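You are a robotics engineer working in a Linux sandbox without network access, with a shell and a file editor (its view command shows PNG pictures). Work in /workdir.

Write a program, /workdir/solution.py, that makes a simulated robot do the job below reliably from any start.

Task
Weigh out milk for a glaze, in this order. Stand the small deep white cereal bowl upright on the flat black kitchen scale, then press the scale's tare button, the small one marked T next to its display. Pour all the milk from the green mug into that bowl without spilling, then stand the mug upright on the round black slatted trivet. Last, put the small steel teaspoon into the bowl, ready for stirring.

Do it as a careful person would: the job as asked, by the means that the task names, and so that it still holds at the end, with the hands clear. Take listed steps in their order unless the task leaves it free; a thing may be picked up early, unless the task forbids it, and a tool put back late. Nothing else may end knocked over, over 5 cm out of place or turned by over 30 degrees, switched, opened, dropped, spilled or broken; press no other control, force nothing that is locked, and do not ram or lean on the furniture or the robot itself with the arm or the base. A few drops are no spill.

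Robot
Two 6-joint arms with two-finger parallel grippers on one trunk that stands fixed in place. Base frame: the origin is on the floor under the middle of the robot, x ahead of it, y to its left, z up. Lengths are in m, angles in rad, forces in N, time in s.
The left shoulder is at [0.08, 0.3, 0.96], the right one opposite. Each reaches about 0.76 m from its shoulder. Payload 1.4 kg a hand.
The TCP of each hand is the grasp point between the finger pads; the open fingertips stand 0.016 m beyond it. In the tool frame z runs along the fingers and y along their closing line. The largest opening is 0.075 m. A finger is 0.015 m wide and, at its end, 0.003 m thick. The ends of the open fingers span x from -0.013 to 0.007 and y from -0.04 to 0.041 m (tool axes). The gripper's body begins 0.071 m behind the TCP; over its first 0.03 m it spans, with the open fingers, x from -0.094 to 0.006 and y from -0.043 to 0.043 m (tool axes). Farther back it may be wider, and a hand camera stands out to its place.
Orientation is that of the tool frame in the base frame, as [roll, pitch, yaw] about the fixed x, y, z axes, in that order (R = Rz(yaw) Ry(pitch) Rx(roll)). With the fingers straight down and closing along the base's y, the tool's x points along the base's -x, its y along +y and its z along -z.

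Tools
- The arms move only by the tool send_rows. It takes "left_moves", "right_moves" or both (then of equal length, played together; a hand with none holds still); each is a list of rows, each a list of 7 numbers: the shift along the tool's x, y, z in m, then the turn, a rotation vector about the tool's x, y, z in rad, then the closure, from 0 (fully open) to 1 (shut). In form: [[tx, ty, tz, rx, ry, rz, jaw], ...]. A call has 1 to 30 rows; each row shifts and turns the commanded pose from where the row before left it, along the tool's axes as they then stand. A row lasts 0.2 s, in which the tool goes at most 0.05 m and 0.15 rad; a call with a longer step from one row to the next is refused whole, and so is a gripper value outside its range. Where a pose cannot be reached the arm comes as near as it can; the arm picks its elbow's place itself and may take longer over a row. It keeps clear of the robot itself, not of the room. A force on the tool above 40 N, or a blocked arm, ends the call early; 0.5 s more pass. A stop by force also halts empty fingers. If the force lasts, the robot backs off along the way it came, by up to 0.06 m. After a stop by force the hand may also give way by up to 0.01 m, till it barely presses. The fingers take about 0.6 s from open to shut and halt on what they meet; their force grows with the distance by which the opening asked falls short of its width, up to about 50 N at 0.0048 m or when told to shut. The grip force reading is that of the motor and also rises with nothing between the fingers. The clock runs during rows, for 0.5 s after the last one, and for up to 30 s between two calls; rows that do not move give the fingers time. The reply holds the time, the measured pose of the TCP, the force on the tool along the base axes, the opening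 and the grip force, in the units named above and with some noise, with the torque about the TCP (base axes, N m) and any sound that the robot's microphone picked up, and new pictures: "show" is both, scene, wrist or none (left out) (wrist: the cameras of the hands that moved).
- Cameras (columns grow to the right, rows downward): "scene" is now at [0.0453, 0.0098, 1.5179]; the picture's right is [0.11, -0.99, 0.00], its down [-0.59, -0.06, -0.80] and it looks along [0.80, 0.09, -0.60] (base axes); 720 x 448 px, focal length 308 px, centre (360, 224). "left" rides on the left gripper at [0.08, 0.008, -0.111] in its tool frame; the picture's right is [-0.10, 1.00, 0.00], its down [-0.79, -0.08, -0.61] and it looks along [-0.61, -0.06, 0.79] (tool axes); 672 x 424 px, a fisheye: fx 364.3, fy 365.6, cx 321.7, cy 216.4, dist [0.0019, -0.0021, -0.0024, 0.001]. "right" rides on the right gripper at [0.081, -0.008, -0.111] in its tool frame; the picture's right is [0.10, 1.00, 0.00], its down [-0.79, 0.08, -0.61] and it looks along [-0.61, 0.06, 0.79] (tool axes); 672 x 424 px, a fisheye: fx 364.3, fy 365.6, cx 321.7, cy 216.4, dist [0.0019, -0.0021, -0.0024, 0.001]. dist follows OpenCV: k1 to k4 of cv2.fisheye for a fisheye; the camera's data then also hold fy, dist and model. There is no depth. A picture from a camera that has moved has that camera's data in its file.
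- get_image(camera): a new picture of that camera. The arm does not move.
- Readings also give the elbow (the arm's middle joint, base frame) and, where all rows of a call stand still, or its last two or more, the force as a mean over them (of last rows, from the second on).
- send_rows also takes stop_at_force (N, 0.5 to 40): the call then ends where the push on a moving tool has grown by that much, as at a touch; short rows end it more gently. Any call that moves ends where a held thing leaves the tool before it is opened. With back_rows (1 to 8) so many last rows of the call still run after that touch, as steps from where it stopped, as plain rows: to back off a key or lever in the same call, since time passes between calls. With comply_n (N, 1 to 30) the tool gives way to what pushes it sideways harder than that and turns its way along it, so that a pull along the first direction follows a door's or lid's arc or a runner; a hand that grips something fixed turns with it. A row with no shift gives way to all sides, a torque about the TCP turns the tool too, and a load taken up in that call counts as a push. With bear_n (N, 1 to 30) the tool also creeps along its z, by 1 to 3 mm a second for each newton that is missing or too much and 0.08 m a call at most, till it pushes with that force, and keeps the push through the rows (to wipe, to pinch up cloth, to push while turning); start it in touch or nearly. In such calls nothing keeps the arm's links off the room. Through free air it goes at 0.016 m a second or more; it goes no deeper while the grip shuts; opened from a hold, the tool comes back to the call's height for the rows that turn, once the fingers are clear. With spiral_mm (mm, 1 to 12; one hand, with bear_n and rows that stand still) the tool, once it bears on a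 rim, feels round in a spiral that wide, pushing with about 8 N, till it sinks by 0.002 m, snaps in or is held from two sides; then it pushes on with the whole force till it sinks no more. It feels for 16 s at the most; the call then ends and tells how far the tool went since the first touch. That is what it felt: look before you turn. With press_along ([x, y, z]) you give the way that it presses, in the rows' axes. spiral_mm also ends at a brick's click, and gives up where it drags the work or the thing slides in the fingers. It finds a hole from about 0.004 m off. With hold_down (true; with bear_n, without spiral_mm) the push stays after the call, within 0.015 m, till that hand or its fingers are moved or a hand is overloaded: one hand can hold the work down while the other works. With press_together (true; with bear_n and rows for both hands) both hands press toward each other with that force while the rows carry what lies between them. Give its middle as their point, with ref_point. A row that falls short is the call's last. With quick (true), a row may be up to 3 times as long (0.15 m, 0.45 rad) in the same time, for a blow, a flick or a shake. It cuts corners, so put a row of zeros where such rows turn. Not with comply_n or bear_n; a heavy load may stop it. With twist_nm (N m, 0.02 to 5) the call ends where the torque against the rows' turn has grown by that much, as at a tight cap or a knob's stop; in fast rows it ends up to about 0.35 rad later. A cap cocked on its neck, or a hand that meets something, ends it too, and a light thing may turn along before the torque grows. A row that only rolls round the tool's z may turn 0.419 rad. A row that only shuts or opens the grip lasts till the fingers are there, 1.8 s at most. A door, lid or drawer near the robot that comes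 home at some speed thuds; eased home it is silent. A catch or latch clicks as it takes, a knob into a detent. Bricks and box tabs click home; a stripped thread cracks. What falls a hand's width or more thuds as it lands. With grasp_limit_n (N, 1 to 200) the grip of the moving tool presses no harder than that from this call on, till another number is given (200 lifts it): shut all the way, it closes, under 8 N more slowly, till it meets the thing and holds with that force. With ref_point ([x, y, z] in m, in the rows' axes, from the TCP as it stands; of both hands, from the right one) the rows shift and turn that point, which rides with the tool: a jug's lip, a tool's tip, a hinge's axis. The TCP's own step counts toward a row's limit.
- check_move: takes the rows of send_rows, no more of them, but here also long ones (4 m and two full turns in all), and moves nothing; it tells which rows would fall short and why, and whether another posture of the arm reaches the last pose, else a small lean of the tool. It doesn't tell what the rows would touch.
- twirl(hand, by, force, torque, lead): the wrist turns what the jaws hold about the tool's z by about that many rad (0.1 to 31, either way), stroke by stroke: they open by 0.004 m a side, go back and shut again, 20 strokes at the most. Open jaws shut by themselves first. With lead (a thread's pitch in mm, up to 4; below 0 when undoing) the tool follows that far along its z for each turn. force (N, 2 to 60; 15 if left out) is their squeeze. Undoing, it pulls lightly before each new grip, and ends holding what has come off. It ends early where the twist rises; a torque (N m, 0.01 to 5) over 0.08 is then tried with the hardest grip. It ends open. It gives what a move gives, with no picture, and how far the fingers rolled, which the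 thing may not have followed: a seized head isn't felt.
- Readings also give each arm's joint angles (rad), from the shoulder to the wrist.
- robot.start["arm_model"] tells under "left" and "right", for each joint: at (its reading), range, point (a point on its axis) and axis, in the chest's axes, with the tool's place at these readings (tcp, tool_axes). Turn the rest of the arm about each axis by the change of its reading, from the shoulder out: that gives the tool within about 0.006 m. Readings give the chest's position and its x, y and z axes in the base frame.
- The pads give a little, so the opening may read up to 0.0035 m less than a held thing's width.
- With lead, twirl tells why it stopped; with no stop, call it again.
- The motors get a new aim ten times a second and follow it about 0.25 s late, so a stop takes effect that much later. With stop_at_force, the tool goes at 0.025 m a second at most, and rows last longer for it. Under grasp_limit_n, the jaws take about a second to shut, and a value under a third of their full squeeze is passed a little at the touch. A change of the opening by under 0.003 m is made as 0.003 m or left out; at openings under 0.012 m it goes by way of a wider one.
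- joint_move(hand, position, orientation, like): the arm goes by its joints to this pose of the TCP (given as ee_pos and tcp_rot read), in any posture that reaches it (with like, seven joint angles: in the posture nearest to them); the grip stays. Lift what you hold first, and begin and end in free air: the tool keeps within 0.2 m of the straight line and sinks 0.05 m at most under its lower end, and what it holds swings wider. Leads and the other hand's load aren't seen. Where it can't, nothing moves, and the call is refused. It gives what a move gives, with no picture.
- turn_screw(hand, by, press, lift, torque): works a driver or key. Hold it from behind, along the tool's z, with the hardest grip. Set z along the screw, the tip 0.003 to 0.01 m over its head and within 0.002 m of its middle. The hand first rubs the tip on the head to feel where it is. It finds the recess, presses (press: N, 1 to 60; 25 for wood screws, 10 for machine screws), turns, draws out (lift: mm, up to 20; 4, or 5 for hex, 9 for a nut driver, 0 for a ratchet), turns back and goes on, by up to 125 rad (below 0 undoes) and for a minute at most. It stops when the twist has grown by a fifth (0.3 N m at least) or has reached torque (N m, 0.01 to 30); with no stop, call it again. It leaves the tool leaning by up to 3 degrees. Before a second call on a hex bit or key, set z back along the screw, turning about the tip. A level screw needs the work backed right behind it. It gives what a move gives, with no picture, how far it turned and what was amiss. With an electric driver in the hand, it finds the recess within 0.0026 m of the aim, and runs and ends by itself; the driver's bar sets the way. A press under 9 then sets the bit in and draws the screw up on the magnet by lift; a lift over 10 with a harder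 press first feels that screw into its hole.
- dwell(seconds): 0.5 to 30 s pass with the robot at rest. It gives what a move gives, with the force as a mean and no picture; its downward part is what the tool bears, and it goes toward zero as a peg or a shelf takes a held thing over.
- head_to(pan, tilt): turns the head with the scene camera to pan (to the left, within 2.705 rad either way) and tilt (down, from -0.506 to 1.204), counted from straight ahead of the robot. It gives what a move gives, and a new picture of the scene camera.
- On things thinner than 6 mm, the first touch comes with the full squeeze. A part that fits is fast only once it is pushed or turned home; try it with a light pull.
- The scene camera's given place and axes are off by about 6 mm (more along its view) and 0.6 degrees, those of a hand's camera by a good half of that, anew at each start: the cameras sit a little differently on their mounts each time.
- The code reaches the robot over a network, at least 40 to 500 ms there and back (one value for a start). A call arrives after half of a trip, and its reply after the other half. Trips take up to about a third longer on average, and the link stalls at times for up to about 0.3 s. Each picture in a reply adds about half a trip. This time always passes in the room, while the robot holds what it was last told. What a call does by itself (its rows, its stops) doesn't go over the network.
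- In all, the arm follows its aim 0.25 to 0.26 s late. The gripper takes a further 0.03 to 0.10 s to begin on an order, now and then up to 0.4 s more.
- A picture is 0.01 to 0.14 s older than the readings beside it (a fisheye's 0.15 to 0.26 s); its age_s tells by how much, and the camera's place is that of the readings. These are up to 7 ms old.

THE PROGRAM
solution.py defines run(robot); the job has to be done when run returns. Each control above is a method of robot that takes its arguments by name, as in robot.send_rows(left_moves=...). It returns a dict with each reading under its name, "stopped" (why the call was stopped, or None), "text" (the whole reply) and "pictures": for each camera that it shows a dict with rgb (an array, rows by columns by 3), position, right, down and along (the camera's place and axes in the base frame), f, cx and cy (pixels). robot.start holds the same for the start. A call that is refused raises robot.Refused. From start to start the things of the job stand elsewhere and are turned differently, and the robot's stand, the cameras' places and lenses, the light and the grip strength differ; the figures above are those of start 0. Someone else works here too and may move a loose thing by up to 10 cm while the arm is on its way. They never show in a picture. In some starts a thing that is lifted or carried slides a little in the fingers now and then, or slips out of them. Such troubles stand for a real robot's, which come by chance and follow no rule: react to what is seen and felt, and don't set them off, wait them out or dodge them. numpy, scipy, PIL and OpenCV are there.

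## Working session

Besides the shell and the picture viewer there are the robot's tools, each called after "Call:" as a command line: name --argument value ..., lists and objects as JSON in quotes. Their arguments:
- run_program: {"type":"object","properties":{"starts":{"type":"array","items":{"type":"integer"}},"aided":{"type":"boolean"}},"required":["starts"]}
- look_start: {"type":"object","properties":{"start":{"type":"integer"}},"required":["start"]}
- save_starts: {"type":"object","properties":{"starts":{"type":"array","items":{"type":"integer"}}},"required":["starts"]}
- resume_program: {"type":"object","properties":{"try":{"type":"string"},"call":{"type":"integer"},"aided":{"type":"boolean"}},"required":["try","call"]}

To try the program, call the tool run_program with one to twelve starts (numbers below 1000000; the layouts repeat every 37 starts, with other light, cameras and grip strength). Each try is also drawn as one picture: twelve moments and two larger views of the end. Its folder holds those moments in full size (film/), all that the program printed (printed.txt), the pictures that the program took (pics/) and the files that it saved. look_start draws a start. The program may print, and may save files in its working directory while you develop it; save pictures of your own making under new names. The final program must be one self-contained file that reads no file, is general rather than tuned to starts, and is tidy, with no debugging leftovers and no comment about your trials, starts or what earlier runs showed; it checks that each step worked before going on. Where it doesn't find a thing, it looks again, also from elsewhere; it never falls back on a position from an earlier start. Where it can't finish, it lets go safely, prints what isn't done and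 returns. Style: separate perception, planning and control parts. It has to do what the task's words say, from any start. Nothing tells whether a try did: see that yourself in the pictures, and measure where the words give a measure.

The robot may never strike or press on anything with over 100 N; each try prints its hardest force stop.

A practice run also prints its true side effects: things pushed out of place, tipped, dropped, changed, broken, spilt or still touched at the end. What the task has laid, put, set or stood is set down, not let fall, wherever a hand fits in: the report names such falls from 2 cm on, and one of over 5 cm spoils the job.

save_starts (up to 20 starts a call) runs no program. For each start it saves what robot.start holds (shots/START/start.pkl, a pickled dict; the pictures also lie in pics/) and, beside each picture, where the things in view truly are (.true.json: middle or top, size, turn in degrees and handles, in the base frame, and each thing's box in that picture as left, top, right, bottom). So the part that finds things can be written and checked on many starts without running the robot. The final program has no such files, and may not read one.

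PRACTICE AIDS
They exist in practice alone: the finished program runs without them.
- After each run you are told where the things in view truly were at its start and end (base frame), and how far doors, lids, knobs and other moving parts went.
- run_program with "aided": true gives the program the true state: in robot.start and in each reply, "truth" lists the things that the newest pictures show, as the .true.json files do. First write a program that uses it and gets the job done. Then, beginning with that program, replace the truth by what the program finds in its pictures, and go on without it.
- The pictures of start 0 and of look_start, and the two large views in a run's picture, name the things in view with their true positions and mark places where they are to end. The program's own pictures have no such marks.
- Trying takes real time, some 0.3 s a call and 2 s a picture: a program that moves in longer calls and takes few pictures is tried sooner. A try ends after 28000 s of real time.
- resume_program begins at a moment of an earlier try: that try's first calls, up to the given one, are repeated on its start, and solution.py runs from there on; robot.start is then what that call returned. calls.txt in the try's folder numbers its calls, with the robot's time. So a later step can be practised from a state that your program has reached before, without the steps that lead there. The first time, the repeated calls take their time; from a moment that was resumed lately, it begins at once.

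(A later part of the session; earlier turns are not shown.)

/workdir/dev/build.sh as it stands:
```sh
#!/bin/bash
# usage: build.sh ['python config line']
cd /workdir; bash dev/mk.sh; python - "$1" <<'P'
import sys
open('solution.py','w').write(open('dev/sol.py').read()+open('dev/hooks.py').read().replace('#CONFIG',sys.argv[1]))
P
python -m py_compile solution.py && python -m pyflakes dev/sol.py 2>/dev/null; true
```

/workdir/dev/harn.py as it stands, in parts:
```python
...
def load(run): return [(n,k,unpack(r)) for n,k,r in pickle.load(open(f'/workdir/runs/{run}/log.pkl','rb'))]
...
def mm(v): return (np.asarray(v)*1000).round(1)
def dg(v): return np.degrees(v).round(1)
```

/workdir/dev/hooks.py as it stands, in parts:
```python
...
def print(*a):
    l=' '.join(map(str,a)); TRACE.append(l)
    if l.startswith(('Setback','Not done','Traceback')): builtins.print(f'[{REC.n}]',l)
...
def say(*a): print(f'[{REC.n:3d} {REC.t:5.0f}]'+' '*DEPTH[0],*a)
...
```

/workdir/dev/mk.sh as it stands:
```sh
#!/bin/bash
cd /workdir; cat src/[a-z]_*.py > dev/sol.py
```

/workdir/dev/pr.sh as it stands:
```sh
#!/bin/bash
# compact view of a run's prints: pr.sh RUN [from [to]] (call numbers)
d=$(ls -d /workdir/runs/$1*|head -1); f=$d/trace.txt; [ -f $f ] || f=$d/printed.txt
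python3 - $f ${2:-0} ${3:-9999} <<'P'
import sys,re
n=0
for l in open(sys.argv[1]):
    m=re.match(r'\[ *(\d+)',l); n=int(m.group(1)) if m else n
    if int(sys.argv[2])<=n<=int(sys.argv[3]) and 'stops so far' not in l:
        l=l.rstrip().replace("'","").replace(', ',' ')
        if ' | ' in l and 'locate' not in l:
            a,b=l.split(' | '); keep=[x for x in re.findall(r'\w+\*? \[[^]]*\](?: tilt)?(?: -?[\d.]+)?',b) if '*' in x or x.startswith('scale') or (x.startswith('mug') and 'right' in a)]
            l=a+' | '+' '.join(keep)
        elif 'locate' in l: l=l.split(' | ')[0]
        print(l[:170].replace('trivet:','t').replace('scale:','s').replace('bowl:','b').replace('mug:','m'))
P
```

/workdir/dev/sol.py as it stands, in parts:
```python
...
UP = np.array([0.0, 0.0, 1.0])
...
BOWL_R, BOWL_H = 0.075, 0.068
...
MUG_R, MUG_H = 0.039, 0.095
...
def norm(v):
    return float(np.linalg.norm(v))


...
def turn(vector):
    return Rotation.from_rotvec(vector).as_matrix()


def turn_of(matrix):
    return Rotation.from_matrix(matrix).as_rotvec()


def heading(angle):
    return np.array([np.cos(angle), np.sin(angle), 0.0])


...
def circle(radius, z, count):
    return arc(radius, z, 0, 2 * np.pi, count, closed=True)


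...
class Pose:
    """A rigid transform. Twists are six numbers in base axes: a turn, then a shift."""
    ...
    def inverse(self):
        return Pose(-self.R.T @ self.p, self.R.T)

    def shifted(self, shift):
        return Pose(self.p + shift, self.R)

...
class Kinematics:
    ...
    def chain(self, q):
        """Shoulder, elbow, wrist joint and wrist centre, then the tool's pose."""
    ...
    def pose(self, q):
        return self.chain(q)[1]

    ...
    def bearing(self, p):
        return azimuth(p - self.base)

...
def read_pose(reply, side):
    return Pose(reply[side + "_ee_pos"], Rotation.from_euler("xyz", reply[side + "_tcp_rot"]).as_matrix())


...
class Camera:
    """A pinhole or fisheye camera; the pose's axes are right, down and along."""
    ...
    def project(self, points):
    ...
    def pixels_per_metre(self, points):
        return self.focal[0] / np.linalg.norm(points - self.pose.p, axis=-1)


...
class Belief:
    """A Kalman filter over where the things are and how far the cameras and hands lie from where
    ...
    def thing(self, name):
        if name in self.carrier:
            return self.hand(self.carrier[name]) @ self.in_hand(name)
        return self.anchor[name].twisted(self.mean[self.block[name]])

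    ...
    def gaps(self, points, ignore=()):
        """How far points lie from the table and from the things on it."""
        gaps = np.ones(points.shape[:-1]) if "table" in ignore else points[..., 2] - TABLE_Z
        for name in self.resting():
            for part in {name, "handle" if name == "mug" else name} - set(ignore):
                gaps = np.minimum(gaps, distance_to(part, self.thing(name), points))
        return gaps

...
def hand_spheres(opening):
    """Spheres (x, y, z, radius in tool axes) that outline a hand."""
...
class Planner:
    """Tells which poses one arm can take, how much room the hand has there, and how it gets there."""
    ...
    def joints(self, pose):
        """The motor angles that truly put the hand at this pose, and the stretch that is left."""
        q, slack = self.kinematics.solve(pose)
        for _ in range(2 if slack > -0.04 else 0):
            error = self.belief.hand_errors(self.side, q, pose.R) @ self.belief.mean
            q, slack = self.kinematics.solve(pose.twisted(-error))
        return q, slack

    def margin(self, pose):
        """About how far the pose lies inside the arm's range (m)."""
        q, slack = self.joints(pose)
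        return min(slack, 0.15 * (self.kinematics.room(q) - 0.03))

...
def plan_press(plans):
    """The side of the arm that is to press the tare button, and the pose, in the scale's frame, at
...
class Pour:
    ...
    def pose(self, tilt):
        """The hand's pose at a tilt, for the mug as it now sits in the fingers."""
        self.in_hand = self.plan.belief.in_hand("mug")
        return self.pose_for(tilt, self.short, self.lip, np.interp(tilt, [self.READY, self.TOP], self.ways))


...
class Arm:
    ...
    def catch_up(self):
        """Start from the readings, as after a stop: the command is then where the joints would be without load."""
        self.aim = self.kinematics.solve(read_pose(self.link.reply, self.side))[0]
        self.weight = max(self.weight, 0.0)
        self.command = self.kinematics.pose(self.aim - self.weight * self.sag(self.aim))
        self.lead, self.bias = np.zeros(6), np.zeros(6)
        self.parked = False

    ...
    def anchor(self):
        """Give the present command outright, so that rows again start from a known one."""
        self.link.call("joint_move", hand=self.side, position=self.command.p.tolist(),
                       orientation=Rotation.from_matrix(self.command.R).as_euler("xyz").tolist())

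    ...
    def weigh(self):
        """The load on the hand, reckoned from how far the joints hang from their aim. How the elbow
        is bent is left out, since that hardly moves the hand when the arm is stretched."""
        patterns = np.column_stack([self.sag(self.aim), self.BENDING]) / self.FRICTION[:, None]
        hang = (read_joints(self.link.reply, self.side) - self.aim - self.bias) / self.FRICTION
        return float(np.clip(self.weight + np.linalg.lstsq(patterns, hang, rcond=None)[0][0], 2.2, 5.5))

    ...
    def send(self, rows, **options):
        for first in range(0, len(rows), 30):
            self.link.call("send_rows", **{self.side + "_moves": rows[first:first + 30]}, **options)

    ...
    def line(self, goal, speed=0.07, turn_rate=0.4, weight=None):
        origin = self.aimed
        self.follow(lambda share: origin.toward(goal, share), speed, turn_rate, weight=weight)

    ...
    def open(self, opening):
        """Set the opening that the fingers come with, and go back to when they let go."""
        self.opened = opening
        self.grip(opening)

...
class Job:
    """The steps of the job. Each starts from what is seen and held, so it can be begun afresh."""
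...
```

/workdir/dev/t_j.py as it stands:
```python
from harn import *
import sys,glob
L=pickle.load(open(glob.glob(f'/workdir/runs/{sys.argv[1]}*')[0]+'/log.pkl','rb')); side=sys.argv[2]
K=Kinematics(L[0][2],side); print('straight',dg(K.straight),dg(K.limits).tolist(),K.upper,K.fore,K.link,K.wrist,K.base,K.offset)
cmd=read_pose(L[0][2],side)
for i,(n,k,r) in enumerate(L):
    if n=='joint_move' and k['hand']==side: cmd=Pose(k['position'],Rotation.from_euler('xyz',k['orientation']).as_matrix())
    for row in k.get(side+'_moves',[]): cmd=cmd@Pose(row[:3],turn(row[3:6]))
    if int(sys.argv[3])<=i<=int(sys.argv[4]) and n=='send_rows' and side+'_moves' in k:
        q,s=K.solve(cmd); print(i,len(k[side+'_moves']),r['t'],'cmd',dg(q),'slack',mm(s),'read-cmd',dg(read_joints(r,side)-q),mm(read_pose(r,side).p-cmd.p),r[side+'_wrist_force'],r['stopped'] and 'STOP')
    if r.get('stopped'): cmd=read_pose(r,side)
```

```bash
cd /workdir && dev/pr.sh 034 | cut -c1-140
```

```text
[100     0] start lag 35.2 z 982.3 el 56.6 in hand [0.2 0.5 40.9] tilt 2 F [-3.5 -0.8 -5.7]
[101   170] lag right [0.5 -0.5 23.7] [-0.0 -2.7 0.7 -1.3 0.2 0.1] lead [0.2 -0.9 -0.7 0.5 0.3 0.4]
[101   170] far lag 26.8 z 1047.1 el 30.3 in hand [23.6 13.6 49.4] tilt 2 F [-12.0 -2.8 -9.0]
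[102   172] up lag 38.8 z 1058.8 el 29.1 in hand [5.2 5.7 41.5] tilt 1 F [11.6 1.6 0.5]
[103   173] dwell lag 39.0 z 1058.6 el 29.2 in hand [5.0 5.7 41.4] tilt 1 F [10.2 1.4 0.7]
[104   174] raw 0.001 lag 39.9 z 1058.6 el 29.7 in hand [5.0 6.1 41.3] tilt 1 F [-0.5 -0.4 -6.0]
[105   175] raw 0.001 lag 28.9 z 1071.1 el 28.5 in hand [5.2 6.5 40.5] tilt 1 F [-6.2 -1.4 -6.9]
[106   176] raw -0.001 lag 27.9 z 1071.1 el 28.5 in hand [5.2 6.4 40.5] tilt 1 F [-5.8 -0.9 -7.6]
[107   177] raw 0.0005 lag 27.6 z 1071.9 el 28.4 in hand [4.7 7.0 41.0] tilt 1 F [-6.1 -0.7 -6.4]
[108   178] raw -0.004 lag 43.5 z 1051.6 el 31.3 in hand [4.3 5.2 42.2] tilt 2 F [16.4 2.0 1.0]
[109   179] raw 0.001 lag 41.6 z 1054.4 el 31.8 in hand [3.8 4.3 41.1] tilt 1 F [-0.6 -1.0 -5.4]
[110   180] raw 0.001 lag 42.5 z 1054.5 el 31.8 in hand [3.9 4.3 41.2] tilt 1 F [-0.4 -0.1 -5.4]
[111   181] raw -0.004 lag 40.4 z 1052.6 el 32.8 in hand [4.1 3.4 41.3] tilt 1 F [11.6 1.1 1.3]
[112   182] raw 0.001 lag 41.2 z 1052.7 el 32.8 in hand [4.2 3.4 41.4] tilt 1 F [11.4 1.2 0.5]
[113   183] raw 0.001 lag 35.9 z 1059.2 el 32.4 in hand [3.9 4.3 40.9] tilt 1 F [4.5 0.6 -2.3]
[114   184] raw -0.004 lag 42.2 z 1048.8 el 34.1 in hand [3.1 3.0 41.2] tilt 1 F [3.7 0.4 -2.8]
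[115   185] raw 0.001 lag 41.9 z 1050.0 el 34.1 in hand [3.6 3.0 40.9] tilt 1 F [9.4 1.2 -1.6]
[116   186] raw 0.001 lag 42.0 z 1051.0 el 34.3 in hand [2.9 3.4 42.0] tilt 1 F [-0.9 -1.2 -6.6]
[117   187] raw -0.004 lag 41.2 z 1047.8 el 36.3 in hand [2.8 2.6 41.9] tilt 1 F [11.9 1.5 0.6]
[118   188] raw 0.001 lag 42.4 z 1047.6 el 36.5 in hand [2.5 2.5 42.0] tilt 1 F [5.4 1.0 -2.8]
[119   189] raw 0.001 lag 33.4 z 1057.7 el 35.4 in hand [3.2 3.2 41.6] tilt 1 F [6.7 0.7 -2.0]
[120   190] raw -0.004 lag 42.9 z 1044.0 el 38.1 in hand [2.1 1.6 41.6] tilt 1 F [-1.4 0.1 -4.8]
[121   191] raw 0.001 lag 40.8 z 1047.1 el 38.0 in hand [2.5 2.3 41.3] tilt 1 F [-9.5 -1.6 -9.9]
[122   192] raw 0.001 lag 40.8 z 1048.1 el 37.9 in hand [2.4 1.7 41.7] tilt 1 F [-0.9 -0.1 -5.6]
[123   193] raw -0.004 lag 41.7 z 1043.2 el 38.9 in hand [3.2 1.8 42.3] tilt 1 F [10.3 1.0 -0.5]
[124   194] raw -0.004 lag 41.0 z 1040.0 el 40.6 in hand [2.1 1.8 41.8] tilt 1 F [5.6 0.7 -2.1]
[125   195] raw -0.004 lag 41.8 z 1035.2 el 43.0 in hand [2.2 1.2 42.0] tilt 1 F [10.7 1.5 -0.5]
[126   197] down lag 38.6 z 1018.2 el 30.0 in hand [13.5 10.4 44.9] tilt 3 F [-6.2 -1.7 -7.3]
[127   199] up lag 40.6 z 1054.9 el 31.6 in hand [3.8 4.2 42.1] tilt 1 F [11.7 1.8 0.3]
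[128   200] dwell lag 40.9 z 1054.5 el 31.7 in hand [4.5 4.8 42.0] tilt 1 F [10.2 1.1 0.1]
[129   201] raw 0.001 lag 38.1 z 1058.3 el 31.7 in hand [3.7 4.0 41.4] tilt 1 F [-1.8 -0.6 -6.6]
[130   202] raw 0.001 lag 27.0 z 1070.7 el 30.3 in hand [4.5 5.1 41.3] tilt 1 F [-6.7 -1.5 -7.1]
[131   203] raw -0.001 lag 29.7 z 1066.9 el 30.1 in hand [4.5 5.8 41.3] tilt 1 F [5.5 0.6 -0.6]
[132   204] raw 0.0005 lag 30.3 z 1066.8 el 30.1 in hand [4.4 5.6 41.3] tilt 1 F [5.2 -0.1 -0.8]
[133   205] raw -0.004 lag 42.0 z 1050.8 el 33.3 in hand [4.0 3.6 41.7] tilt 1 F [13.5 1.5 0.9]
[134   206] raw 0.001 lag 43.5 z 1050.3 el 33.7 in hand [3.5 3.2 41.6] tilt 1 F [5.2 0.7 -2.5]
[135   207] raw 0.001 lag 44.2 z 1050.6 el 33.9 in hand [3.8 3.1 41.7] tilt 1 F [0.9 0.5 -5.7]
[136   208] raw -0.004 lag 40.3 z 1050.6 el 35.2 in hand [3.7 3.3 41.9] tilt 1 F [12.1 2.1 1.4]
[137   209] raw 0.001 lag 41.6 z 1050.2 el 35.5 in hand [2.8 2.6 40.9] tilt 1 F [-6.0 -1.0 -7.8]
[138   210] raw 0.001 lag 31.4 z 1061.6 el 34.2 in hand [3.5 2.9 41.1] tilt 1 F [-3.8 -0.9 -5.5]
[139   211] raw -0.004 lag 42.1 z 1046.7 el 36.8 in hand [3.9 2.3 41.7] tilt 2 F [15.5 1.3 1.6]
[140   212] raw 0.001 lag 43.6 z 1046.2 el 37.0 in hand [2.6 2.0 41.0] tilt 2 F [4.3 0.4 -3.7]
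[141   213] raw 0.001 lag 40.2 z 1050.7 el 36.6 in hand [2.7 2.9 42.2] tilt 1 F [-4.4 -0.3 -7.2]
[142   214] raw -0.004 lag 40.5 z 1046.3 el 37.7 in hand [3.2 2.5 42.3] tilt 1 F [12.3 2.4 0.1]
[143   215] raw 0.001 lag 42.1 z 1045.8 el 38.1 in hand [1.8 1.6 41.9] tilt 1 F [-2.4 -0.3 -6.8]
[144   216] raw 0.001 lag 41.6 z 1047.2 el 38.1 in hand [2.4 1.7 41.8] tilt 1 F [-2.0 0.5 -6.0]
[145   217] raw -0.004 lag 41.1 z 1043.7 el 39.1 in hand [2.9 1.7 41.8] tilt 1 F [10.5 1.3 0.4]
[146   218] raw 0.001 lag 42.5 z 1043.3 el 39.4 in hand [2.5 1.4 41.7] tilt 1 F [0.0 -0.1 -6.5]
[147   219] raw 0.001 lag 41.7 z 1045.1 el 39.3 in hand [2.4 1.9 41.5] tilt 1 F [-0.2 -0.4 -5.5]
[148   220] raw -0.004 lag 40.9 z 1041.9 el 40.5 in hand [2.1 2.2 41.4] tilt 1 F [10.7 1.9 1.0]
[149   221] raw -0.004 lag 41.8 z 1037.0 el 42.8 in hand [2.2 1.8 41.6] tilt 1 F [10.3 1.0 -0.7]
[150   222] raw -0.004 lag 40.0 z 1034.8 el 44.1 in hand [1.9 1.4 41.7] tilt 1 F [14.0 2.2 1.7]
[151   224] lag right [1.0 2.3 -27.4] [0.3 1.7 2.3 -1.7 0.2 0.6] lead [0.1 0.8 -0.7 -0.5 0.3 0.3]
[151   224] down lag 60.0 z 994.5 el 31.9 in hand [5.2 5.2 41.5] tilt 4 F [0.0 -1.4 -5.7]
[152   226] up lag 44.4 z 1052.3 el 31.0 in hand [4.0 6.0 42.3] tilt 1 F [-7.4 -1.8 -9.2]
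[153   228] dwell lag 41.8 z 1054.8 el 30.7 in hand [4.9 5.6 42.0] tilt 1 F [0.5 0.3 -6.3]
[154   228] raw 0.001 lag 29.2 z 1068.6 el 29.3 in hand [4.3 6.5 41.1] tilt 1 F [-8.6 -1.8 -8.8]
[155   230] raw 0.001 lag 26.3 z 1072.6 el 27.9 in hand [5.6 7.8 40.6] tilt 1 F [-9.7 -0.6 -8.4]
[156   231] raw -0.001 lag 30.9 z 1067.1 el 27.9 in hand [4.5 7.5 41.2] tilt 1 F [7.1 1.4 -0.2]
[157   232] raw 0.0005 lag 32.8 z 1065.4 el 27.8 in hand [6.1 7.5 41.0] tilt 1 F [5.3 0.6 -1.0]
[158   233] raw -0.004 lag 40.6 z 1053.6 el 31.8 in hand [0.1 3.7 40.0] tilt 1 F [14.8 1.7 2.2]
[159   234] raw 0.001 lag 40.5 z 1054.6 el 32.1 in hand [3.9 4.1 41.6] tilt 1 F [3.0 1.3 -3.4]
[160   235] raw 0.001 lag 28.6 z 1067.7 el 30.8 in hand [3.5 4.7 41.2] tilt 1 F [-9.7 -0.9 -8.7]
[161   236] raw -0.004 lag 43.8 z 1048.2 el 32.8 in hand [4.3 4.2 41.7] tilt 2 F [13.5 1.6 1.2]
[162   237] raw 0.001 lag 45.0 z 1048.0 el 33.3 in hand [3.9 3.9 41.9] tilt 2 F [1.4 -0.3 -5.7]
[163   238] raw 0.001 lag 45.8 z 1048.2 el 33.3 in hand [4.2 4.0 42.0] tilt 2 F [1.9 -0.8 -5.8]
[164   239] raw -0.004 lag 41.0 z 1049.1 el 35.0 in hand [3.1 3.2 41.8] tilt 2 F [14.8 2.0 0.8]
[165   240] raw 0.001 lag 38.9 z 1052.1 el 35.0 in hand [3.6 2.9 41.4] tilt 1 F [-2.0 -0.4 -6.5]
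[166   241] raw 0.001 lag 39.1 z 1052.9 el 35.0 in hand [2.9 3.2 42.1] tilt 1 F [-1.2 -0.5 -6.2]
[167   242] raw -0.004 lag 41.9 z 1046.2 el 35.8 in hand [3.3 3.6 41.6] tilt 2 F [10.1 2.1 0.5]
[168   243] raw 0.001 lag 42.9 z 1046.2 el 35.8 in hand [3.3 3.5 41.6] tilt 2 F [9.6 1.8 -0.5]
[169   244] raw 0.001 lag 38.8 z 1051.3 el 35.6 in hand [2.3 2.6 42.1] tilt 1 F [-2.5 -0.3 -6.1]
[170   245] raw -0.004 lag 43.6 z 1042.6 el 38.2 in hand [2.5 1.9 42.0] tilt 2 F [11.9 1.6 0.6]
[171   246] raw 0.001 lag 44.9 z 1042.3 el 38.5 in hand [2.2 1.5 41.9] tilt 2 F [1.9 -0.4 -4.8]
[172   247] raw 0.001 lag 35.8 z 1052.3 el 37.2 in hand [2.4 2.6 42.0] tilt 1 F [8.0 0.7 -1.1]
[173   248] raw -0.004 lag 43.5 z 1040.5 el 39.2 in hand [2.2 1.7 42.3] tilt 2 F [12.1 1.5 0.2]
[174   249] raw -0.004 lag 41.4 z 1038.7 el 41.2 in hand [2.5 1.6 42.4] tilt 2 F [10.5 1.9 0.0]
[175   250] raw -0.004 lag 42.3 z 1033.8 el 43.2 in hand [1.7 1.5 42.0] tilt 2 F [10.4 1.6 -0.7]
[176   252] down lag 30.2 z 1025.9 el 29.7 in hand [14.5 11.1 44.9] tilt 2 F [-11.3 -2.1 -8.2]
[176   252] cpu 0
```

```bash
cd /workdir && ls runs/033_start30/ck* runs/033_start14/ck*; cat > dev/p_block.py <<'P'
def probe(self):
    arm=self.right; B=self.belief
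    def lag(): return norm(arm.command.p-read_pose(self.link.reply,'right').p)
    def raw(dz,n=2,hold=0,roll=0):
        rows=[]
        for k in range(n):
            target=arm.command.shifted(dz/n*UP)@Pose([0,0,0],turn([0,0,roll/n])); step=arm.command.inverse()@target; arm.command=target
            rows.append([*step.p.tolist(),*turn_of(step.R).tolist(),arm.closure])
        arm.send(rows+[[0]*6+[arm.closure]]*hold)
    P=arm.aimed; out=heading(arm.kinematics.bearing(P.p))
    home=P.shifted(0.07*UP-0.01*out)
    for name,seq,opt in CASES:
      o=[]
      try:
        arm.line(home.shifted(-0.03*UP),weight=arm.weigh()); arm.line(home,speed=0.03); o.append(f'up {1e3*lag():.0f}')
        for dz in seq:
            z0=read_pose(self.link.reply,'right').p[2]; o.append(f'[{1e3*dz:+.0f}'); raw(dz,**opt); o.append(f'{1e3*lag():.0f} {1e3*(read_pose(self.link.reply,"right").p[2]-z0):+.1f}]')
        say(name,*o)
      except Setback as e:
        say(name,*o,'STOP',str(e)[23:50])
        for _ in range(3):
          try: arm.catch_up(); arm.line(home.shifted(-0.03*UP)); arm.anchor(); break
          except Setback as e: say('again',str(e)[:60])
wig=[0.001,-0.001]*4
CASES=[('wig',wig,{}),('wig',wig,{}),('wig hold',wig,dict(hold=3)),('wig long',wig,dict(n=6)),('low',[-0.014]+wig,{}),('low hold',[-0.014]+wig,dict(hold=3)),('climb',[0.003]*6,{}),('wig',wig,{}),('wig hold',wig,dict(hold=3))]
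Job.pour_milk=probe
UNTIL='pour_milk'; Job.TRIES=1; Job.recover=lambda s:None
RESUME='/workdir/runs/033_start30/ck_099_pour_milk.pkl'
P
dev/build.sh "$(cat dev/p_block.py)"
```

```text
runs/033_start14/ck_000_begin.pkl
runs/033_start14/ck_004_stand_bowl.pkl
runs/033_start14/ck_036_press_tare.pkl
runs/033_start14/ck_050_pour_milk.pkl
runs/033_start14/ck_116_pour_milk.pkl
runs/033_start14/ck_136_stand_mug.pkl
runs/033_start14/ck_153_lay_spoon.pkl
runs/033_start14/ck_166_lay_spoon.pkl
runs/033_start30/ck_000_begin.pkl
runs/033_start30/ck_004_stand_bowl.pkl
runs/033_start30/ck_038_press_tare.pkl
runs/033_start30/ck_055_pour_milk.pkl
runs/033_start30/ck_099_pour_milk.pkl
runs/033_start30/ck_119_stand_mug.pkl
runs/033_start30/ck_134_lay_spoon.pkl
runs/033_start30/ck_146_lay_spoon.pkl
```

Call:
resume_program --try "033_start30" --call 99 --aided true

```text
start 30: the program ran to its end; ended at 312 s after 90 calls; force stops 0; side effects: mug is still touched; picture: runs/035_start30/film.png
truly, at the start (base frame, m): cereal bowl middle [0.669, 0.438, 0.914], turned 155.0 degrees; kitchen scale middle [0.713, 0.152, 0.889], turned -84.0 degrees; kitchen scale tare button middle [0.634, 0.088, 0.899], slid to -0.0 (shut 0.0, open 0.002); mug middle [0.741, -0.027, 0.927], turned -123.0 degrees; trivet middle [0.586, -0.248, 0.889], turned -126.0 degrees; teaspoon middle [0.495, 0.209, 0.887], turned 86.0 degrees
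truly, at the end (base frame, m): cereal bowl middle [0.708, 0.133, 0.932], turned 122.0 degrees; kitchen scale middle [0.713, 0.152, 0.889], turned -83.0 degrees; kitchen scale tare button middle [0.634, 0.088, 0.899], slid to -0.0 (shut 0.0, open 0.002); mug middle [0.684, -0.038, 1.032], turned -166.0 degrees; trivet middle [0.586, -0.248, 0.889], turned -126.0 degrees; teaspoon middle [0.495, 0.209, 0.887], turned 86.0 degrees; cutlery drawer middle [0.731, 0.099, 0.725], slid to 0.0 (shut 0.0, open 0.4)
truly, parts that move: kitchen scale tare button slides from 0 (shut) to 2 (open) mm: -0 at the start, -0 to 2 on the way, -0 at the end; cutlery drawer slides from 0 (shut) to 400 (open) mm: 0 at the start, 0 to 0 on the way, 0 at the end
[189   312] cpu 1
```

```bash
cd /workdir && grep -v "lag right\|stops so far" runs/035*/trace.txt | cut -c1-220
```

```text
[109   191] wig up 47 [+1 47 +1.5] [-1 46 +0.0] [+1 47 +0.2] [-1 46 -0.9] [+1 47 +0.0] [-1 46 +0.1] [+1 48 -0.4] [-1 46 +0.5]
[119   204] wig up 46 [+1 46 +0.7] [-1 46 -0.6] [+1 47 -0.1] [-1 46 +0.3] [+1 47 -0.6] [-1 46 +0.1] [+1 47 +0.1] [-1 46 -0.4]
[129   221] wig hold up 43 [+1 45 -0.4] [-1 44 -0.6] [+1 45 -0.1] [-1 45 -0.2] [+1 46 -0.1] [-1 47 -1.9] [+1 48 -0.2] [-1 47 -0.1]
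[139   240] wig long up 46 [+1 47 -0.3] [-1 46 -0.1] [+1 46 +0.8] [-1 45 +0.1] [+1 47 -0.6] [-1 46 -0.3] [+1 47 +0.1] [-1 46 +0.2]
[150   253] low up 46 [-14 48 -15.6] [+1 49 -0.3] [-1 47 +1.1] [+1 48 +0.1] [-1 48 -1.7] [+1 49 -0.1] [-1 50 -1.9] [+1 52 -0.3] [-1 54 -3.7]
[161   272] low hold up 46 [-14 49 -17.2] [+1 50 -0.1] [-1 49 -0.1] [+1 50 +0.1] [-1 49 +0.0] [+1 50 +0.1] [-1 50 -0.6] [+1 51 -0.6] [-1 50 -0.2]
[169   282] climb up 46 [+3 46 +2.8] [+3 47 +2.3] [+3 46 +3.9] [+3 45 +4.3] [+3 46 +2.3] [+3 45 +3.4]
[179   295] wig up 48 [+1 48 +0.9] [-1 47 +0.0] [+1 48 +0.3] [-1 47 -0.1] [+1 48 +0.0] [-1 48 -1.6] [+1 48 +1.3] [-1 47 +0.2]
[189   312] wig hold up 46 [+1 47 +0.3] [-1 46 +0.1] [+1 47 -0.1] [-1 46 -0.1] [+1 47 +0.0] [-1 46 -0.1] [+1 47 +0.1] [-1 46 -0.1]
[189   312] cpu 1
```

```bash
cd /workdir && head -8 runs/035*/trace.txt | cut -c1-150; dev/pr.sh 033_start30 95 134 | cut -c1-150; cd dev; python t_j.py 033_start30 right 97 125
```

```text
[109   191] wig up 47 [+1 47 +1.5] [-1 46 +0.0] [+1 47 +0.2] [-1 46 -0.9] [+1 47 +0.0] [-1 46 +0.1] [+1 48 -0.4] [-1 46 +0.5]
[110   193] lag right [-1.5, 0.1, -8.4] [0.0, 0.6, -0.0, 0.6, -0.4, -0.3] lead [-0.1, -0.8, 0.7, -0.5, -0.2, -0.3]
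[119   204] wig up 46 [+1 46 +0.7] [-1 46 -0.6] [+1 47 -0.1] [-1 46 +0.3] [+1 47 -0.6] [-1 46 +0.1] [+1 47 +0.1] [-1 46 -0.4]
[120   205] lag right [-1.4, -0.1, -9.6] [0.0, 0.8, -0.2, 0.8, -0.4, -0.3] lead [-0.0, -0.8, 0.7, -0.5, -0.2, -0.3]
[129   221] wig hold up 43 [+1 45 -0.4] [-1 44 -0.6] [+1 45 -0.1] [-1 45 -0.2] [+1 46 -0.1] [-1 47 -1.9] [+1 48 -0.2] [-1 47 -0.1]
[139   240] wig long up 46 [+1 47 -0.3] [-1 46 -0.1] [+1 46 +0.8] [-1 45 +0.1] [+1 47 -0.6] [-1 46 -0.3] [+1 47 +0.1] [-1 46 +0.2]
[150   253] low up 46 [-14 48 -15.6] [+1 49 -0.3] [-1 47 +1.1] [+1 48 +0.1] [-1 48 -1.7] [+1 49 -0.1] [-1 50 -1.9] [+1 52 -0.3] [-1 54 -3.7]
[151   255] lag right [-3.8, -0.8, -14.7] [0.0, 0.6, 0.7, 0.9, -0.3, -0.3] lead [-0.0, -0.8, 0.7, -0.5, -0.2, -0.3]
[ 97   175]  locate mug True [718.1 -50.9 880.0] -168.2 1.00
[ 97   175]  lift right mug 3.7
[ 98   176]   grip 0.0 -> 12.2
[ 99   179]   true (1 0.905)
[ 99   179]   -> opening 12.2 weight 3.7
[ 99   179] ===== pour_milk
[100   179] right {m 1.0} hand [0.0 -0.0 -0.0] 0.0 | scale [12.8 -16.6] -1.7 mug* [10.5 -18.9 2.2] tilt 0.8
[101   179] scene {s 0.87 b 0.95} | scale [12.8 -16.6] -1.7 mug* [10.5 -18.9 2.2] tilt 0.8
[101   179] Pour margin 10.8 short 0.03 lip -90.0 ways [90.0 135.0] (0.5s)
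[103   182] right {m 0.98} hand [0.0 0.0 0.0] 0.0 | scale [12.8 -16.6] -1.7 mug* [10.9 -19.5 2.2] tilt 0.5
[104   182] scene {m 0.91 s 0.87 b 0.95} | scale [13.2 -15.4] -1.6 mug* [9.5 -17.6 0.4] tilt 1.3
[106   185] right {m 1.0 s 0.96} hand [1.5 -1.1 -2.1] 0.5 | scale [12.7 -16.7] -1.7 mug* [11.3 -18.2 -0.7] tilt 22.2
[107   185] scene {s 0.87 t 0.48 b 0.93} | scale [12.7 -16.7] -1.7 mug* [11.3 -18.2 -0.7] tilt 22.2
[108   189] lag right [-0.5 0.6 -15.3] [-0.1 1.3 -0.7 1.4 -0.4 0.2] lead [0.1 -0.8 0.7 -0.5 0.3 -0.3]
[109   189] right {m 0.98 s 0.94} hand [-0.4 -0.4 -1.4] 0.2 | scale [12.5 -17.2] -1.8 mug* [9.9 -20.2 0.2] tilt 44.8
[110   189] scene {s 0.88 t 0.61 b 0.95} | scale [12.5 -17.3] -1.8 mug* [9.9 -20.2 0.2] tilt 44.8
[111   194] lag right [-3.0 0.1 12.8] [0.2 -0.9 0.3 -1.0 0.4 -0.0] lead [-0.2 0.8 -0.6 -0.5 -0.3 -0.3]
[113   197] right {m 0.98 s 0.61 b 0.88} hand [-2.6 2.3 -2.9] 0.4 | scale [12.5 -17.1] -1.9 mug* [12.0 -18.6 1.4] tilt 116.9
[114   203] plan_set_down pitch 29.1 lean 0.0 slide 0.8 (0.0s)
[115   205] view left scale 68 0 0 [0.0 -0.086 0.018]
[117   208]  left {s 0.99 t 0.71 b 1.0} hand [0.8 0.5 -0.4] 0.2 | scale [12.5 -17.2] -1.9 mug* [7.4 -15.3 1.3] tilt 0.5
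[117   208] display_width 0.78 (0.0s)
[119   213] ===== stand_mug
[119   213] set_down right mug f trivet
[120   213]  right {m 1.0} hand [-0.0 -0.0 0.0] 0.0 | scale [12.5 -17.2] -1.9 mug* [8.6 -14.3 0.6] tilt 1.8
[121   213]  scene {m 0.9 s 0.84 b 0.95} | scale [12.5 -17.1] -1.9 mug* [7.6 -16.6 0.9] tilt 1.8
[121   213]  plan_set_down pitch 27.9 lean 0.0 slide 1.0 (0.0s)
[124   219]  right {m 1.0 t 0.92} hand [-1.1 1.3 -1.9] 0.2 | scale [12.3 -18.1] -1.9 mug* [4.0 -12.5 -0.7] tilt 0.3
[125   219]  scene {m 0.63 s 0.85 t 0.97 b 0.95} | scale [12.3 -18.0] -1.9 mug* [3.0 -12.9 -0.4] tilt 0.5
[125   219]  plan_set_down pitch 29.1 lean 0.0 slide 1.8 (0.0s)
[129   227]  withdraw right
[133   235] survey mug trivet
[134   236]  scene {s 0.84 t 0.98 b 0.95 m 0.57} | scale [12.3 -18.0] -1.9
[134   236] ===== lay_spoon
[134   236] take_spoon
[134   236]  survey spoon bowl
straight 13.8 [[-148.0, 173.0], [-88.0, 118.0], [2.0, 175.0], [-88.0, 88.0], [2.0, 178.0], [-118.0, 118.0]] 0.26403880396638674 0.2522715005703181 0.07402855 [-0.04393252  0.         -0.16623955] [ 0.0601 -0.3     0.96  ] 0.020000249998437525
98 2 176.3 cmd [ 25.8  46.9  70.5  -0.4 101.8   4.8] slack 62.0 read-cmd [ 0.4 -0.5  0.3  0.3  0.3  0.4] [-3.   1.9  2.3] [-6.0, -2.9, -0.2] None
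99 9 178.8 cmd [ 25.8  41.9  63.8   1.8 102.2   4.8] slack 48.4 read-cmd [ 0.1  3.2  1.9  4.9 -0.4  0.1] [-13.6  -3.4 -67.8] [-0.6, 0.0, -6.6] None
102 6 182.0 cmd [19.9 64.1 27.7 18.5 78.1 -8.3] slack 3.8 read-cmd [ 0.3  2.7 -0.9  5.8  0.7  0.4] [-11.3  -3.1 -46.3] [11.1, 5.6, -2.2] None
105 9 185.4 cmd [ 26.9  59.2  27.7  16.6  95.2 -24.6] slack 3.8 read-cmd [-0.2  2.3  1.5  5.7 -0.5  0.7] [ -7.5  -4.8 -61.7] [10.1, 4.2, -2.9] None
108 9 188.7 cmd [ 32.8  55.8  38.4   5.8 110.2 -43.8] slack 11.9 read-cmd [-0.2  3.9 -0.2  6.9 -1.3  0.9] [ -3.6  -0.5 -70.9] [6.3, 3.6, -3.5] None
111 18 193.8 cmd [  26.2   67.8   52.3  -54.4   64.6 -108.9] slack 28.9 read-cmd [0.4 0.2 2.3 5.1 0.3 0.8] [  7.6   7.4 -40.6] [-3.8, -1.4, -2.1] None
114 24 203.4 cmd [19.9 64.4 28.4 19.7 78.2 -7.9] slack 4.2 read-cmd [ 0.3  0.8  1.2  3.5  0.7 -0.4] [-10.4  -2.3 -31.4] [-15.9, -4.8, -4.4] None
115 5 205.1 cmd [21.3 42.7 65.9  2.2 85.7 -4. ] slack 52.6 read-cmd [-0.3  3.1 -0.2  4.8 -0.1 -0.4] [ -8.3  -6.4 -48.8] [5.5, 1.7, -2.7] None
122 18 217.9 cmd [  3.7   2.6 118.1  -9.7  84.   -4.9] slack 199.4 read-cmd [0.2 1.7 0.5 3.7 0.4 0.3] [ -9.4   0.2 -30.9] [2.8, 1.6, -3.7] None
123 3 219.3 cmd [  3.7   5.8 121.2 -14.9  84.1  -4.8] slack 210.7 read-cmd [0.1 0.6 0.4 4.6 0.4 0.3] [-12.9  -0.8 -24.3] [2.1, -0.2, -0.1] None
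```

```bash
cd /workdir/dev && cat > ck.py <<'P'
from harn import *
import glob
class FakeLink: pass
def belief(run,n):
    d=glob.glob(f'/workdir/runs/{run}*')[0]; st=pickle.load(open(glob.glob(f'{d}/ck_{n:03d}_*')[0],'rb'))
    link=FakeLink(); link.reply=st['reply']; B=Belief(link); B.mean,B.cov,B.carrier,B.last_joints=st['mean'],st['cov'],st['carrier'],st['last']; B.anchor={k:Pose(*v) for k,v in st['anchor'].items()}
    return B
P
python - <<'P'
from ck import *
B=belief('033_start32',34); L,R=Planner('left',B),Planner('right',B)
print({k:mm(B.thing(k).p).tolist() for k in B.anchor},dg(B.thing('mug').yaw))
side,p=plan_press([L,R]); P=B.thing('scale')@p; S=hand_spheres(0.0)
g=B.gaps(P@S[:,:3],['scale','table'])-S[:,3]
for i in np.argsort(g)[:5]: print(mm(S[i]),mm(g[i]),mm(P@S[i,:3]))
print(mm(L.margin(P)),dg(L.joints(P)[0]),mm(L.kinematics.chain(L.joints(P)[0])[0]))
print('mug rim in tool',mm(P.inverse()@(B.thing('mug')@circle(MUG_R,MUG_H,12))))
print('bowl rim in tool',mm(P.inverse()@(B.thing('bowl')@circle(BOWL_R,BOWL_H,16))))
Lg=pickle.load(open('/workdir/runs/033_start32/log.pkl','rb'))
for i in range(39,54):
    r=Lg[i][2]; T={t['name']:t for t in r.get('truth') or []}
    print(i,Lg[i][0][:4],mm(read_pose(r,'left').p),r['left_wrist_force'],r['left_moment'],[(n,T[n]['centre'],T[n]['tilt']) for n in ('mug','cereal bowl') if n in T])
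P
```

```text
{'scale': [712.3, 126.8, 880.0], 'trivet': [625.5, -273.0, 880.0], 'mug': [594.9, -46.6, 880.0], 'spoon': [545.5, 212.9, 880.0], 'bowl': [700.4, 106.9, 898.0]} 175.6
[ -8.  13. -52.  13.] 19.1 [601.1  68.8 963.3]
[-80.   0. -86.  15.] 19.4 [552.7   9.7 989.2]
[ -3.   7. -20.   7.] 21.1 [616.8  66.4 934.5]
[-80.  35. -86.  15.] 24.3 [ 579.4    5.2 1011.3]
[-1.  3.  0.  4.] 28.5 [626.2  63.9 916.4]
46.9 [ 27.5  48.5  63.   30.   94.1 -75.5] [[  77.6  290.7  960. ]
 [ 253.   199.2 1134.9]
 [ 474.7   83.6 1100.8]
 [ 515.5   62.3 1042.8]]
mug rim in tool [[-128.8    0.4  -60. ]
 [-146.9    5.8  -52.9]
 [-158.3   17.9  -41.3]
 [-159.9   33.3  -28.4]
 [-151.2   47.9  -17.5]
 [-134.7   57.9  -11.7]
 [-114.7   60.6  -12.4]
 [ -96.6   55.2  -19.5]
 [ -85.2   43.2  -31.1]
 [ -83.6   27.8  -44. ]
 [ -92.3   13.1  -54.9]
 [-108.8    3.1  -60.7]]
bowl rim in tool [[ 25.3  30.  -46.3]
 [  1.   40.8 -33.9]
 [-15.2  58.4 -17. ]
 [-20.9  80.1   1.8]
 [-15.3 102.6  19.6]
 [  0.8 122.5  33.7]
 [ 24.9 136.9  42. ]
 [ 53.4 143.3  43.2]
 [ 82.  141.   37.2]
 [106.2 130.3  24.8]
 [122.4 112.7   7.9]
 [128.2  91.  -10.9]
 [122.5  68.5 -28.7]
 [106.4  48.5 -42.8]
 [ 82.3  34.2 -51.1]
 [ 53.8  27.7 -52.3]]Traceback (most recent call last):
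  File "<stdin>", line 13, in <module>
  File "/workdir/dev/sol.py", line 260, in read_pose
    return Pose(reply[side + "_ee_pos"], Rotation.from_euler("xyz", reply[side + "_tcp_rot"]).as_matrix())
                ~~~~~^^^^^^^^^^^^^^^^^^
KeyError: 'left_ee_pos'
```

```bash
cd /workdir/dev && python - <<'P'
from ck import *
Lg=pickle.load(open('/workdir/runs/033_start32/log.pkl','rb'))
for i in list(range(39,54))+list(range(63,75)):
    r=Lg[i][2]; T={t['name']:t for t in r.get('truth') or []}
    if 'left_ee_pos' not in r: continue
    print(i,Lg[i][0][:4],mm(read_pose(r,'left').p),r['left_wrist_force'],r['left_moment'],[(T[n]['centre'],T[n]['tilt']) for n in ('mug','cereal bowl') if n in T])
P
ls ../runs/033_start32/film ../runs/033_start32/pics | head -40
```

```text
40 send [624.4  69.7 923.4] [-9.5, 4.5, -1.1] [0.04, 0.06, 0.07] [([0.591, -0.053, 0.927], 0), ([0.697, 0.119, 0.932], 0)]
41 send [626.7  69.2 924. ] [-6.0, 2.8, 0.1] [-0.11, -0.03, -0.16] [([0.591, -0.053, 0.927], 0), ([0.697, 0.119, 0.932], 0)]
42 send [628.2  68.4 923.9] [1.9, -1.8, 4.8] [-0.32, 0.07, -0.24] [([0.592, -0.054, 0.927], 0), ([0.697, 0.119, 0.932], 0)]
43 send [628.4  68.7 923.4] [0.5, -0.9, 4.0] [-0.2, 0.2, 0.03] [([0.592, -0.054, 0.927], 0), ([0.697, 0.119, 0.932], 0)]
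44 send [627.3  68.5 922.4] [-7.0, 3.6, 1.8] [-0.32, 0.13, -0.04] [([0.592, -0.054, 0.927], 0), ([0.697, 0.119, 0.932], 0)]
46 send [627.7  68.5 922.8] [6.8, -2.6, 6.6] [-0.45, 0.33, -0.05] [([0.592, -0.054, 0.927], 0), ([0.697, 0.119, 0.932], 0)]
47 send [626.   68.9 922.1] [2.3, -1.2, 4.8] [-0.33, 0.33, -0.01] [([0.592, -0.054, 0.928], 0), ([0.697, 0.119, 0.932], 0)]
48 send [626.9  69.9 921.9] [4.0, -2.3, 7.2] [-0.48, 0.3, -0.07] [([0.592, -0.054, 0.927], 0), ([0.697, 0.119, 0.932], 0)]
49 send [628.1  68.4 921.1] [-0.4, 0.9, 7.1] [-0.61, 0.24, -0.24] [([0.592, -0.054, 0.927], 0), ([0.697, 0.119, 0.932], 0)]
50 send [628.   67.6 920.2] [-3.4, 2.7, 9.0] [-0.68, 0.25, -0.26] [([0.592, -0.054, 0.927], 0), ([0.697, 0.119, 0.932], 0)]
51 send [627.4  66.9 919.2] [-0.9, 0.1, 10.5] [-0.66, 0.36, -0.18] [([0.592, -0.054, 0.927], 0), ([0.697, 0.119, 0.932], 0)]
52 send [626.2  66.7 917.3] [-4.0, 1.6, 11.1] [-0.95, 0.4, -0.14] [([0.592, -0.054, 0.927], 0), ([0.697, 0.119, 0.932], 0)]
53 send [586.3  89.3 931.2] [1.4, -0.3, -0.8] [-0.06, -0.01, 0.0] [([0.593, -0.054, 0.927], 0), ([0.697, 0.119, 0.932], 0)]
64 send [625.4  70.  922.9] [-7.7, 3.3, -0.2] [-0.01, 0.0, 0.03] [([0.593, -0.054, 0.927], 0), ([0.697, 0.119, 0.932], 0)]
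65 send [625.6  70.  922.8] [0.7, -0.7, 1.2] [-0.06, 0.08, -0.02] [([0.593, -0.054, 0.927], 0), ([0.697, 0.119, 0.932], 0)]
66 send [626.7  69.  922.2] [-0.7, 1.0, 2.4] [-0.11, 0.13, -0.05] [([0.594, -0.055, 0.927], 0), ([0.697, 0.119, 0.932], 0)]
68 send [627.3  68.6 921.6] [1.0, -1.2, 4.2] [-0.27, 0.08, -0.16] [([0.594, -0.055, 0.927], 0), ([0.697, 0.119, 0.932], 0)]
69 send [626.   69.9 920.9] [-3.5, 0.8, 1.8] [-0.23, 0.01, -0.08] [([0.594, -0.055, 0.927], 0), ([0.697, 0.119, 0.932], 0)]
70 send [631.6  66.8 920.6] [5.5, -3.2, 7.8] [-0.56, 0.21, -0.34] [([0.597, -0.057, 0.927], 0), ([0.697, 0.119, 0.932], 0)]
71 send [631.4  65.9 920. ] [1.9, -0.3, 7.1] [-0.49, 0.23, -0.26] [([0.597, -0.057, 0.927], 0), ([0.697, 0.119, 0.932], 0)]
72 send [629.6  65.7 917.2] [-1.4, 1.5, 7.5] [-0.62, 0.21, -0.18] [([0.597, -0.057, 0.927], 0), ([0.697, 0.119, 0.932], 0)]
73 send [627.   66.4 914.3] [-1.6, 0.8, 9.8] [-0.69, 0.28, -0.17] [([0.597, -0.057, 0.927], 0), ([0.697, 0.119, 0.932], 0)]
74 send [594.2  86.8 942.6] [-4.1, 1.8, -2.8] [-0.09, -0.05, -0.01] [([0.597, -0.057, 0.927], 0), ([0.697, 0.119, 0.932], 0)]
../runs/033_start32/film:
00_0s.png
01_31s.png
02_56s.png
03_90s.png
04_132s.png
05_187s.png
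06_214s.png
07_265s.png
08_303s.png
09_324s.png
10_346s.png
11_348s.png

../runs/033_start32/pics:
000_left.json
000_left.png
000_right.json
000_right.png
000_scene.json
000_scene.png
006_scene.json
006_scene.png
009_left.json
009_left.png
012_left.json
012_left.png
018_left.json
018_left.png
020_left.json
020_left.png
025_left.json
025_left.png
026_scene.json
026_scene.png
030_left.json
030_left.png
031_scene.json
031_scene.png
042_scene.json
```

```bash
cd /workdir/dev && python - <<'P'
from ck import *
L=load('033_start32')
ims=[]
for i,side in ((6,'left'),(6,'right'),(102,'right')):
    while L[i][0] not in('head_to','get_image') or 'scene' not in L[i][2]['pictures']: i-=1
    j=i
    while 'left_ee_pos' not in L[j][2]: j-=1
    r=L[j][2]; d=L[i][2]['pictures']['scene']; C=Camera(d); H=read_pose(r,side); S=hand_spheres(r[side+'_opening'])
    k=4; im=cv2.resize(d['rgb'][...,::-1],None,fx=k,fy=k,interpolation=cv2.INTER_CUBIC); im=np.clip((im/255.)**.6*255,0,255).astype(np.uint8)
    P=H@S[:,:3]; U=(C.project(P)+.5)*k
    for u,p,s in zip(U,P,S): cv2.circle(im,tuple(u.astype(int).tolist()),int(s[3]*C.pixels_per_metre(p)*k),(0,0,255),1)
    c=np.clip(U.mean(0).astype(int),300,[im.shape[1]-300,im.shape[0]-300]); ims.append(im[c[1]-300:c[1]+300,c[0]-300:c[0]+300])
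L=load('032_start7')
for i,(n,k_,r) in enumerate(L):
    if n=='get_image' and 'left' in r['pictures']:
        j=i
        while 'left_ee_pos' not in L[j][2]: j-=1
        rr=L[j][2]; d=r['pictures']['left']; C=Camera(d); H=read_pose(rr,'right'); S=hand_spheres(rr['right_opening']); k=2
        im=cv2.resize(d['rgb'][...,::-1],None,fx=k,fy=k,interpolation=cv2.INTER_CUBIC); im=np.clip((im/255.)**.6*255,0,255).astype(np.uint8)
        P=H@S[:,:3]; U=(C.project(P)+.5)*k
        for u,p,s in zip(U,P,S): cv2.circle(im,tuple(u.astype(int).tolist()),int(s[3]*C.pixels_per_metre(p)*k),(0,0,255),1)
        big=im; break
out=np.zeros((600+848,1800,3),np.uint8); out[:600]=np.hstack(ims); out[600:,:1344]=big
cv2.imwrite('/tmp/m.png',cv2.resize(out,None,fx=.8,fy=.8,interpolation=cv2.INTER_AREA))
P
```

```text
Traceback (most recent call last):
  File "<stdin>", line 13, in <module>
  File "/workdir/dev/harn.py", line 21, in load
    def load(run): return [(n,k,unpack(r)) for n,k,r in pickle.load(open(f'/workdir/runs/{run}/log.pkl','rb'))]
                                                                    ~~~~^^^^^^^^^^^^^^^^^^^^^^^^^^^^^^^^^^^^^
FileNotFoundError: [Errno 2] No such file or directory: '/workdir/runs/032_start7/log.pkl'
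```

View /tmp/m.png

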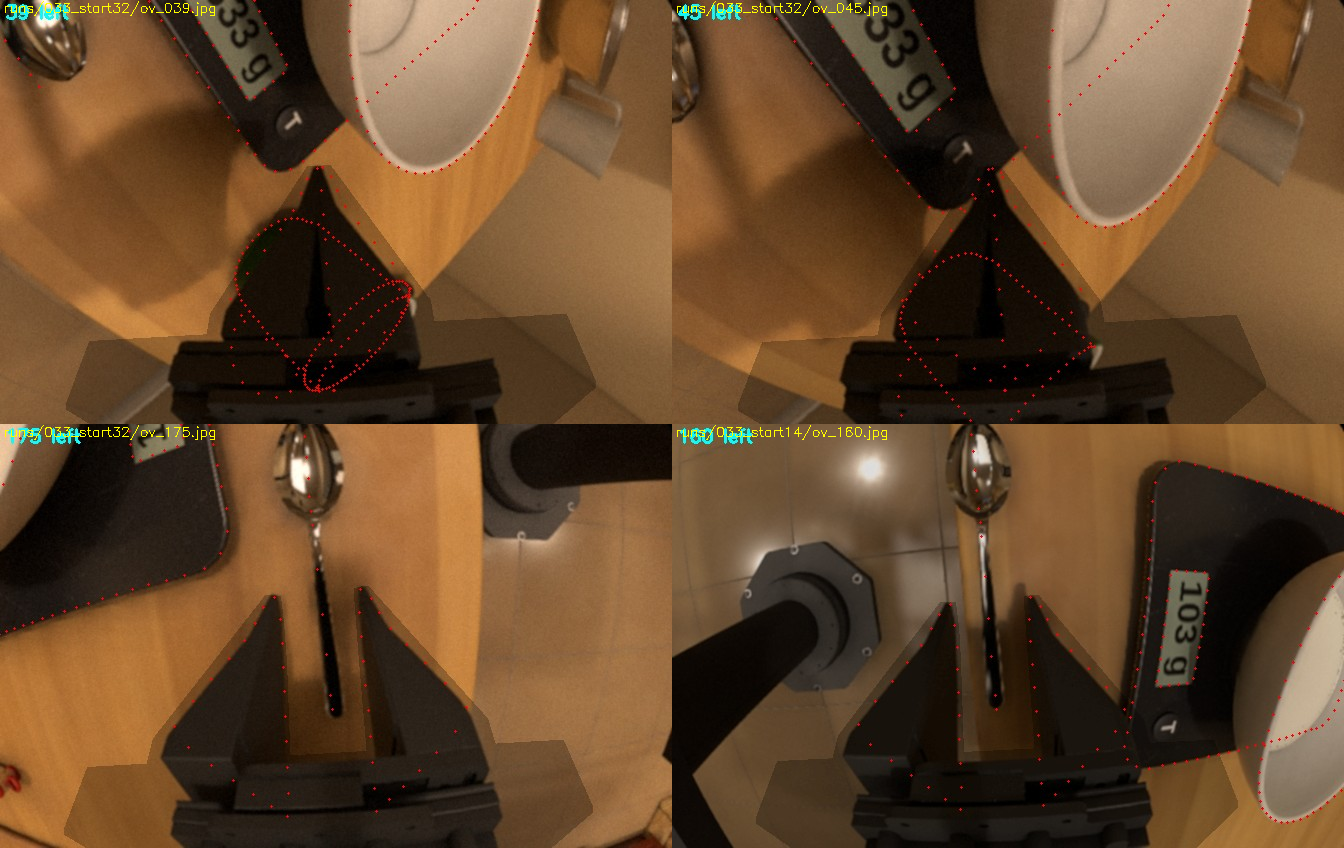

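```bash
cd /workdir/dev && ls ../runs/03[012]*/log.pkl ../runs/029*/log.pkl; python - <<'P'
from ck import *
L=load('031_start7'); ims=[]
for i,(n,k_,r) in enumerate(L):
    if n=='get_image' and 'left' in r['pictures']:
        j=i
        while 'left_ee_pos' not in L[j][2]: j-=1
        rr=L[j][2]; d=r['pictures']['left']; C=Camera(d); H=read_pose(rr,'right'); S=hand_spheres(rr['right_opening']); k=2
        im=cv2.resize(d['rgb'][...,::-1],None,fx=k,fy=k,interpolation=cv2.INTER_CUBIC); im=np.clip((im/255.)**.6*255,0,255).astype(np.uint8)
        P=H@S[:,:3]; U=(C.project(P)+.5)*k
        for u,p,s in zip(U,P,S): cv2.circle(im,tuple(u.astype(int).tolist()),int(s[3]*C.pixels_per_metre(p)*k),(0,0,255),1)
        ims.append(im); print(i,mm(H.inverse()@C.pose.p)); break
cv2.imwrite('/tmp/m.png',ims[0])
P
```

```text
../runs/030_start7/log.pkl
../runs/031_start7/log.pkl
23 [-14.6 271.4 -96.5]ls: cannot access '../runs/029*/log.pkl': No such file or directory
```

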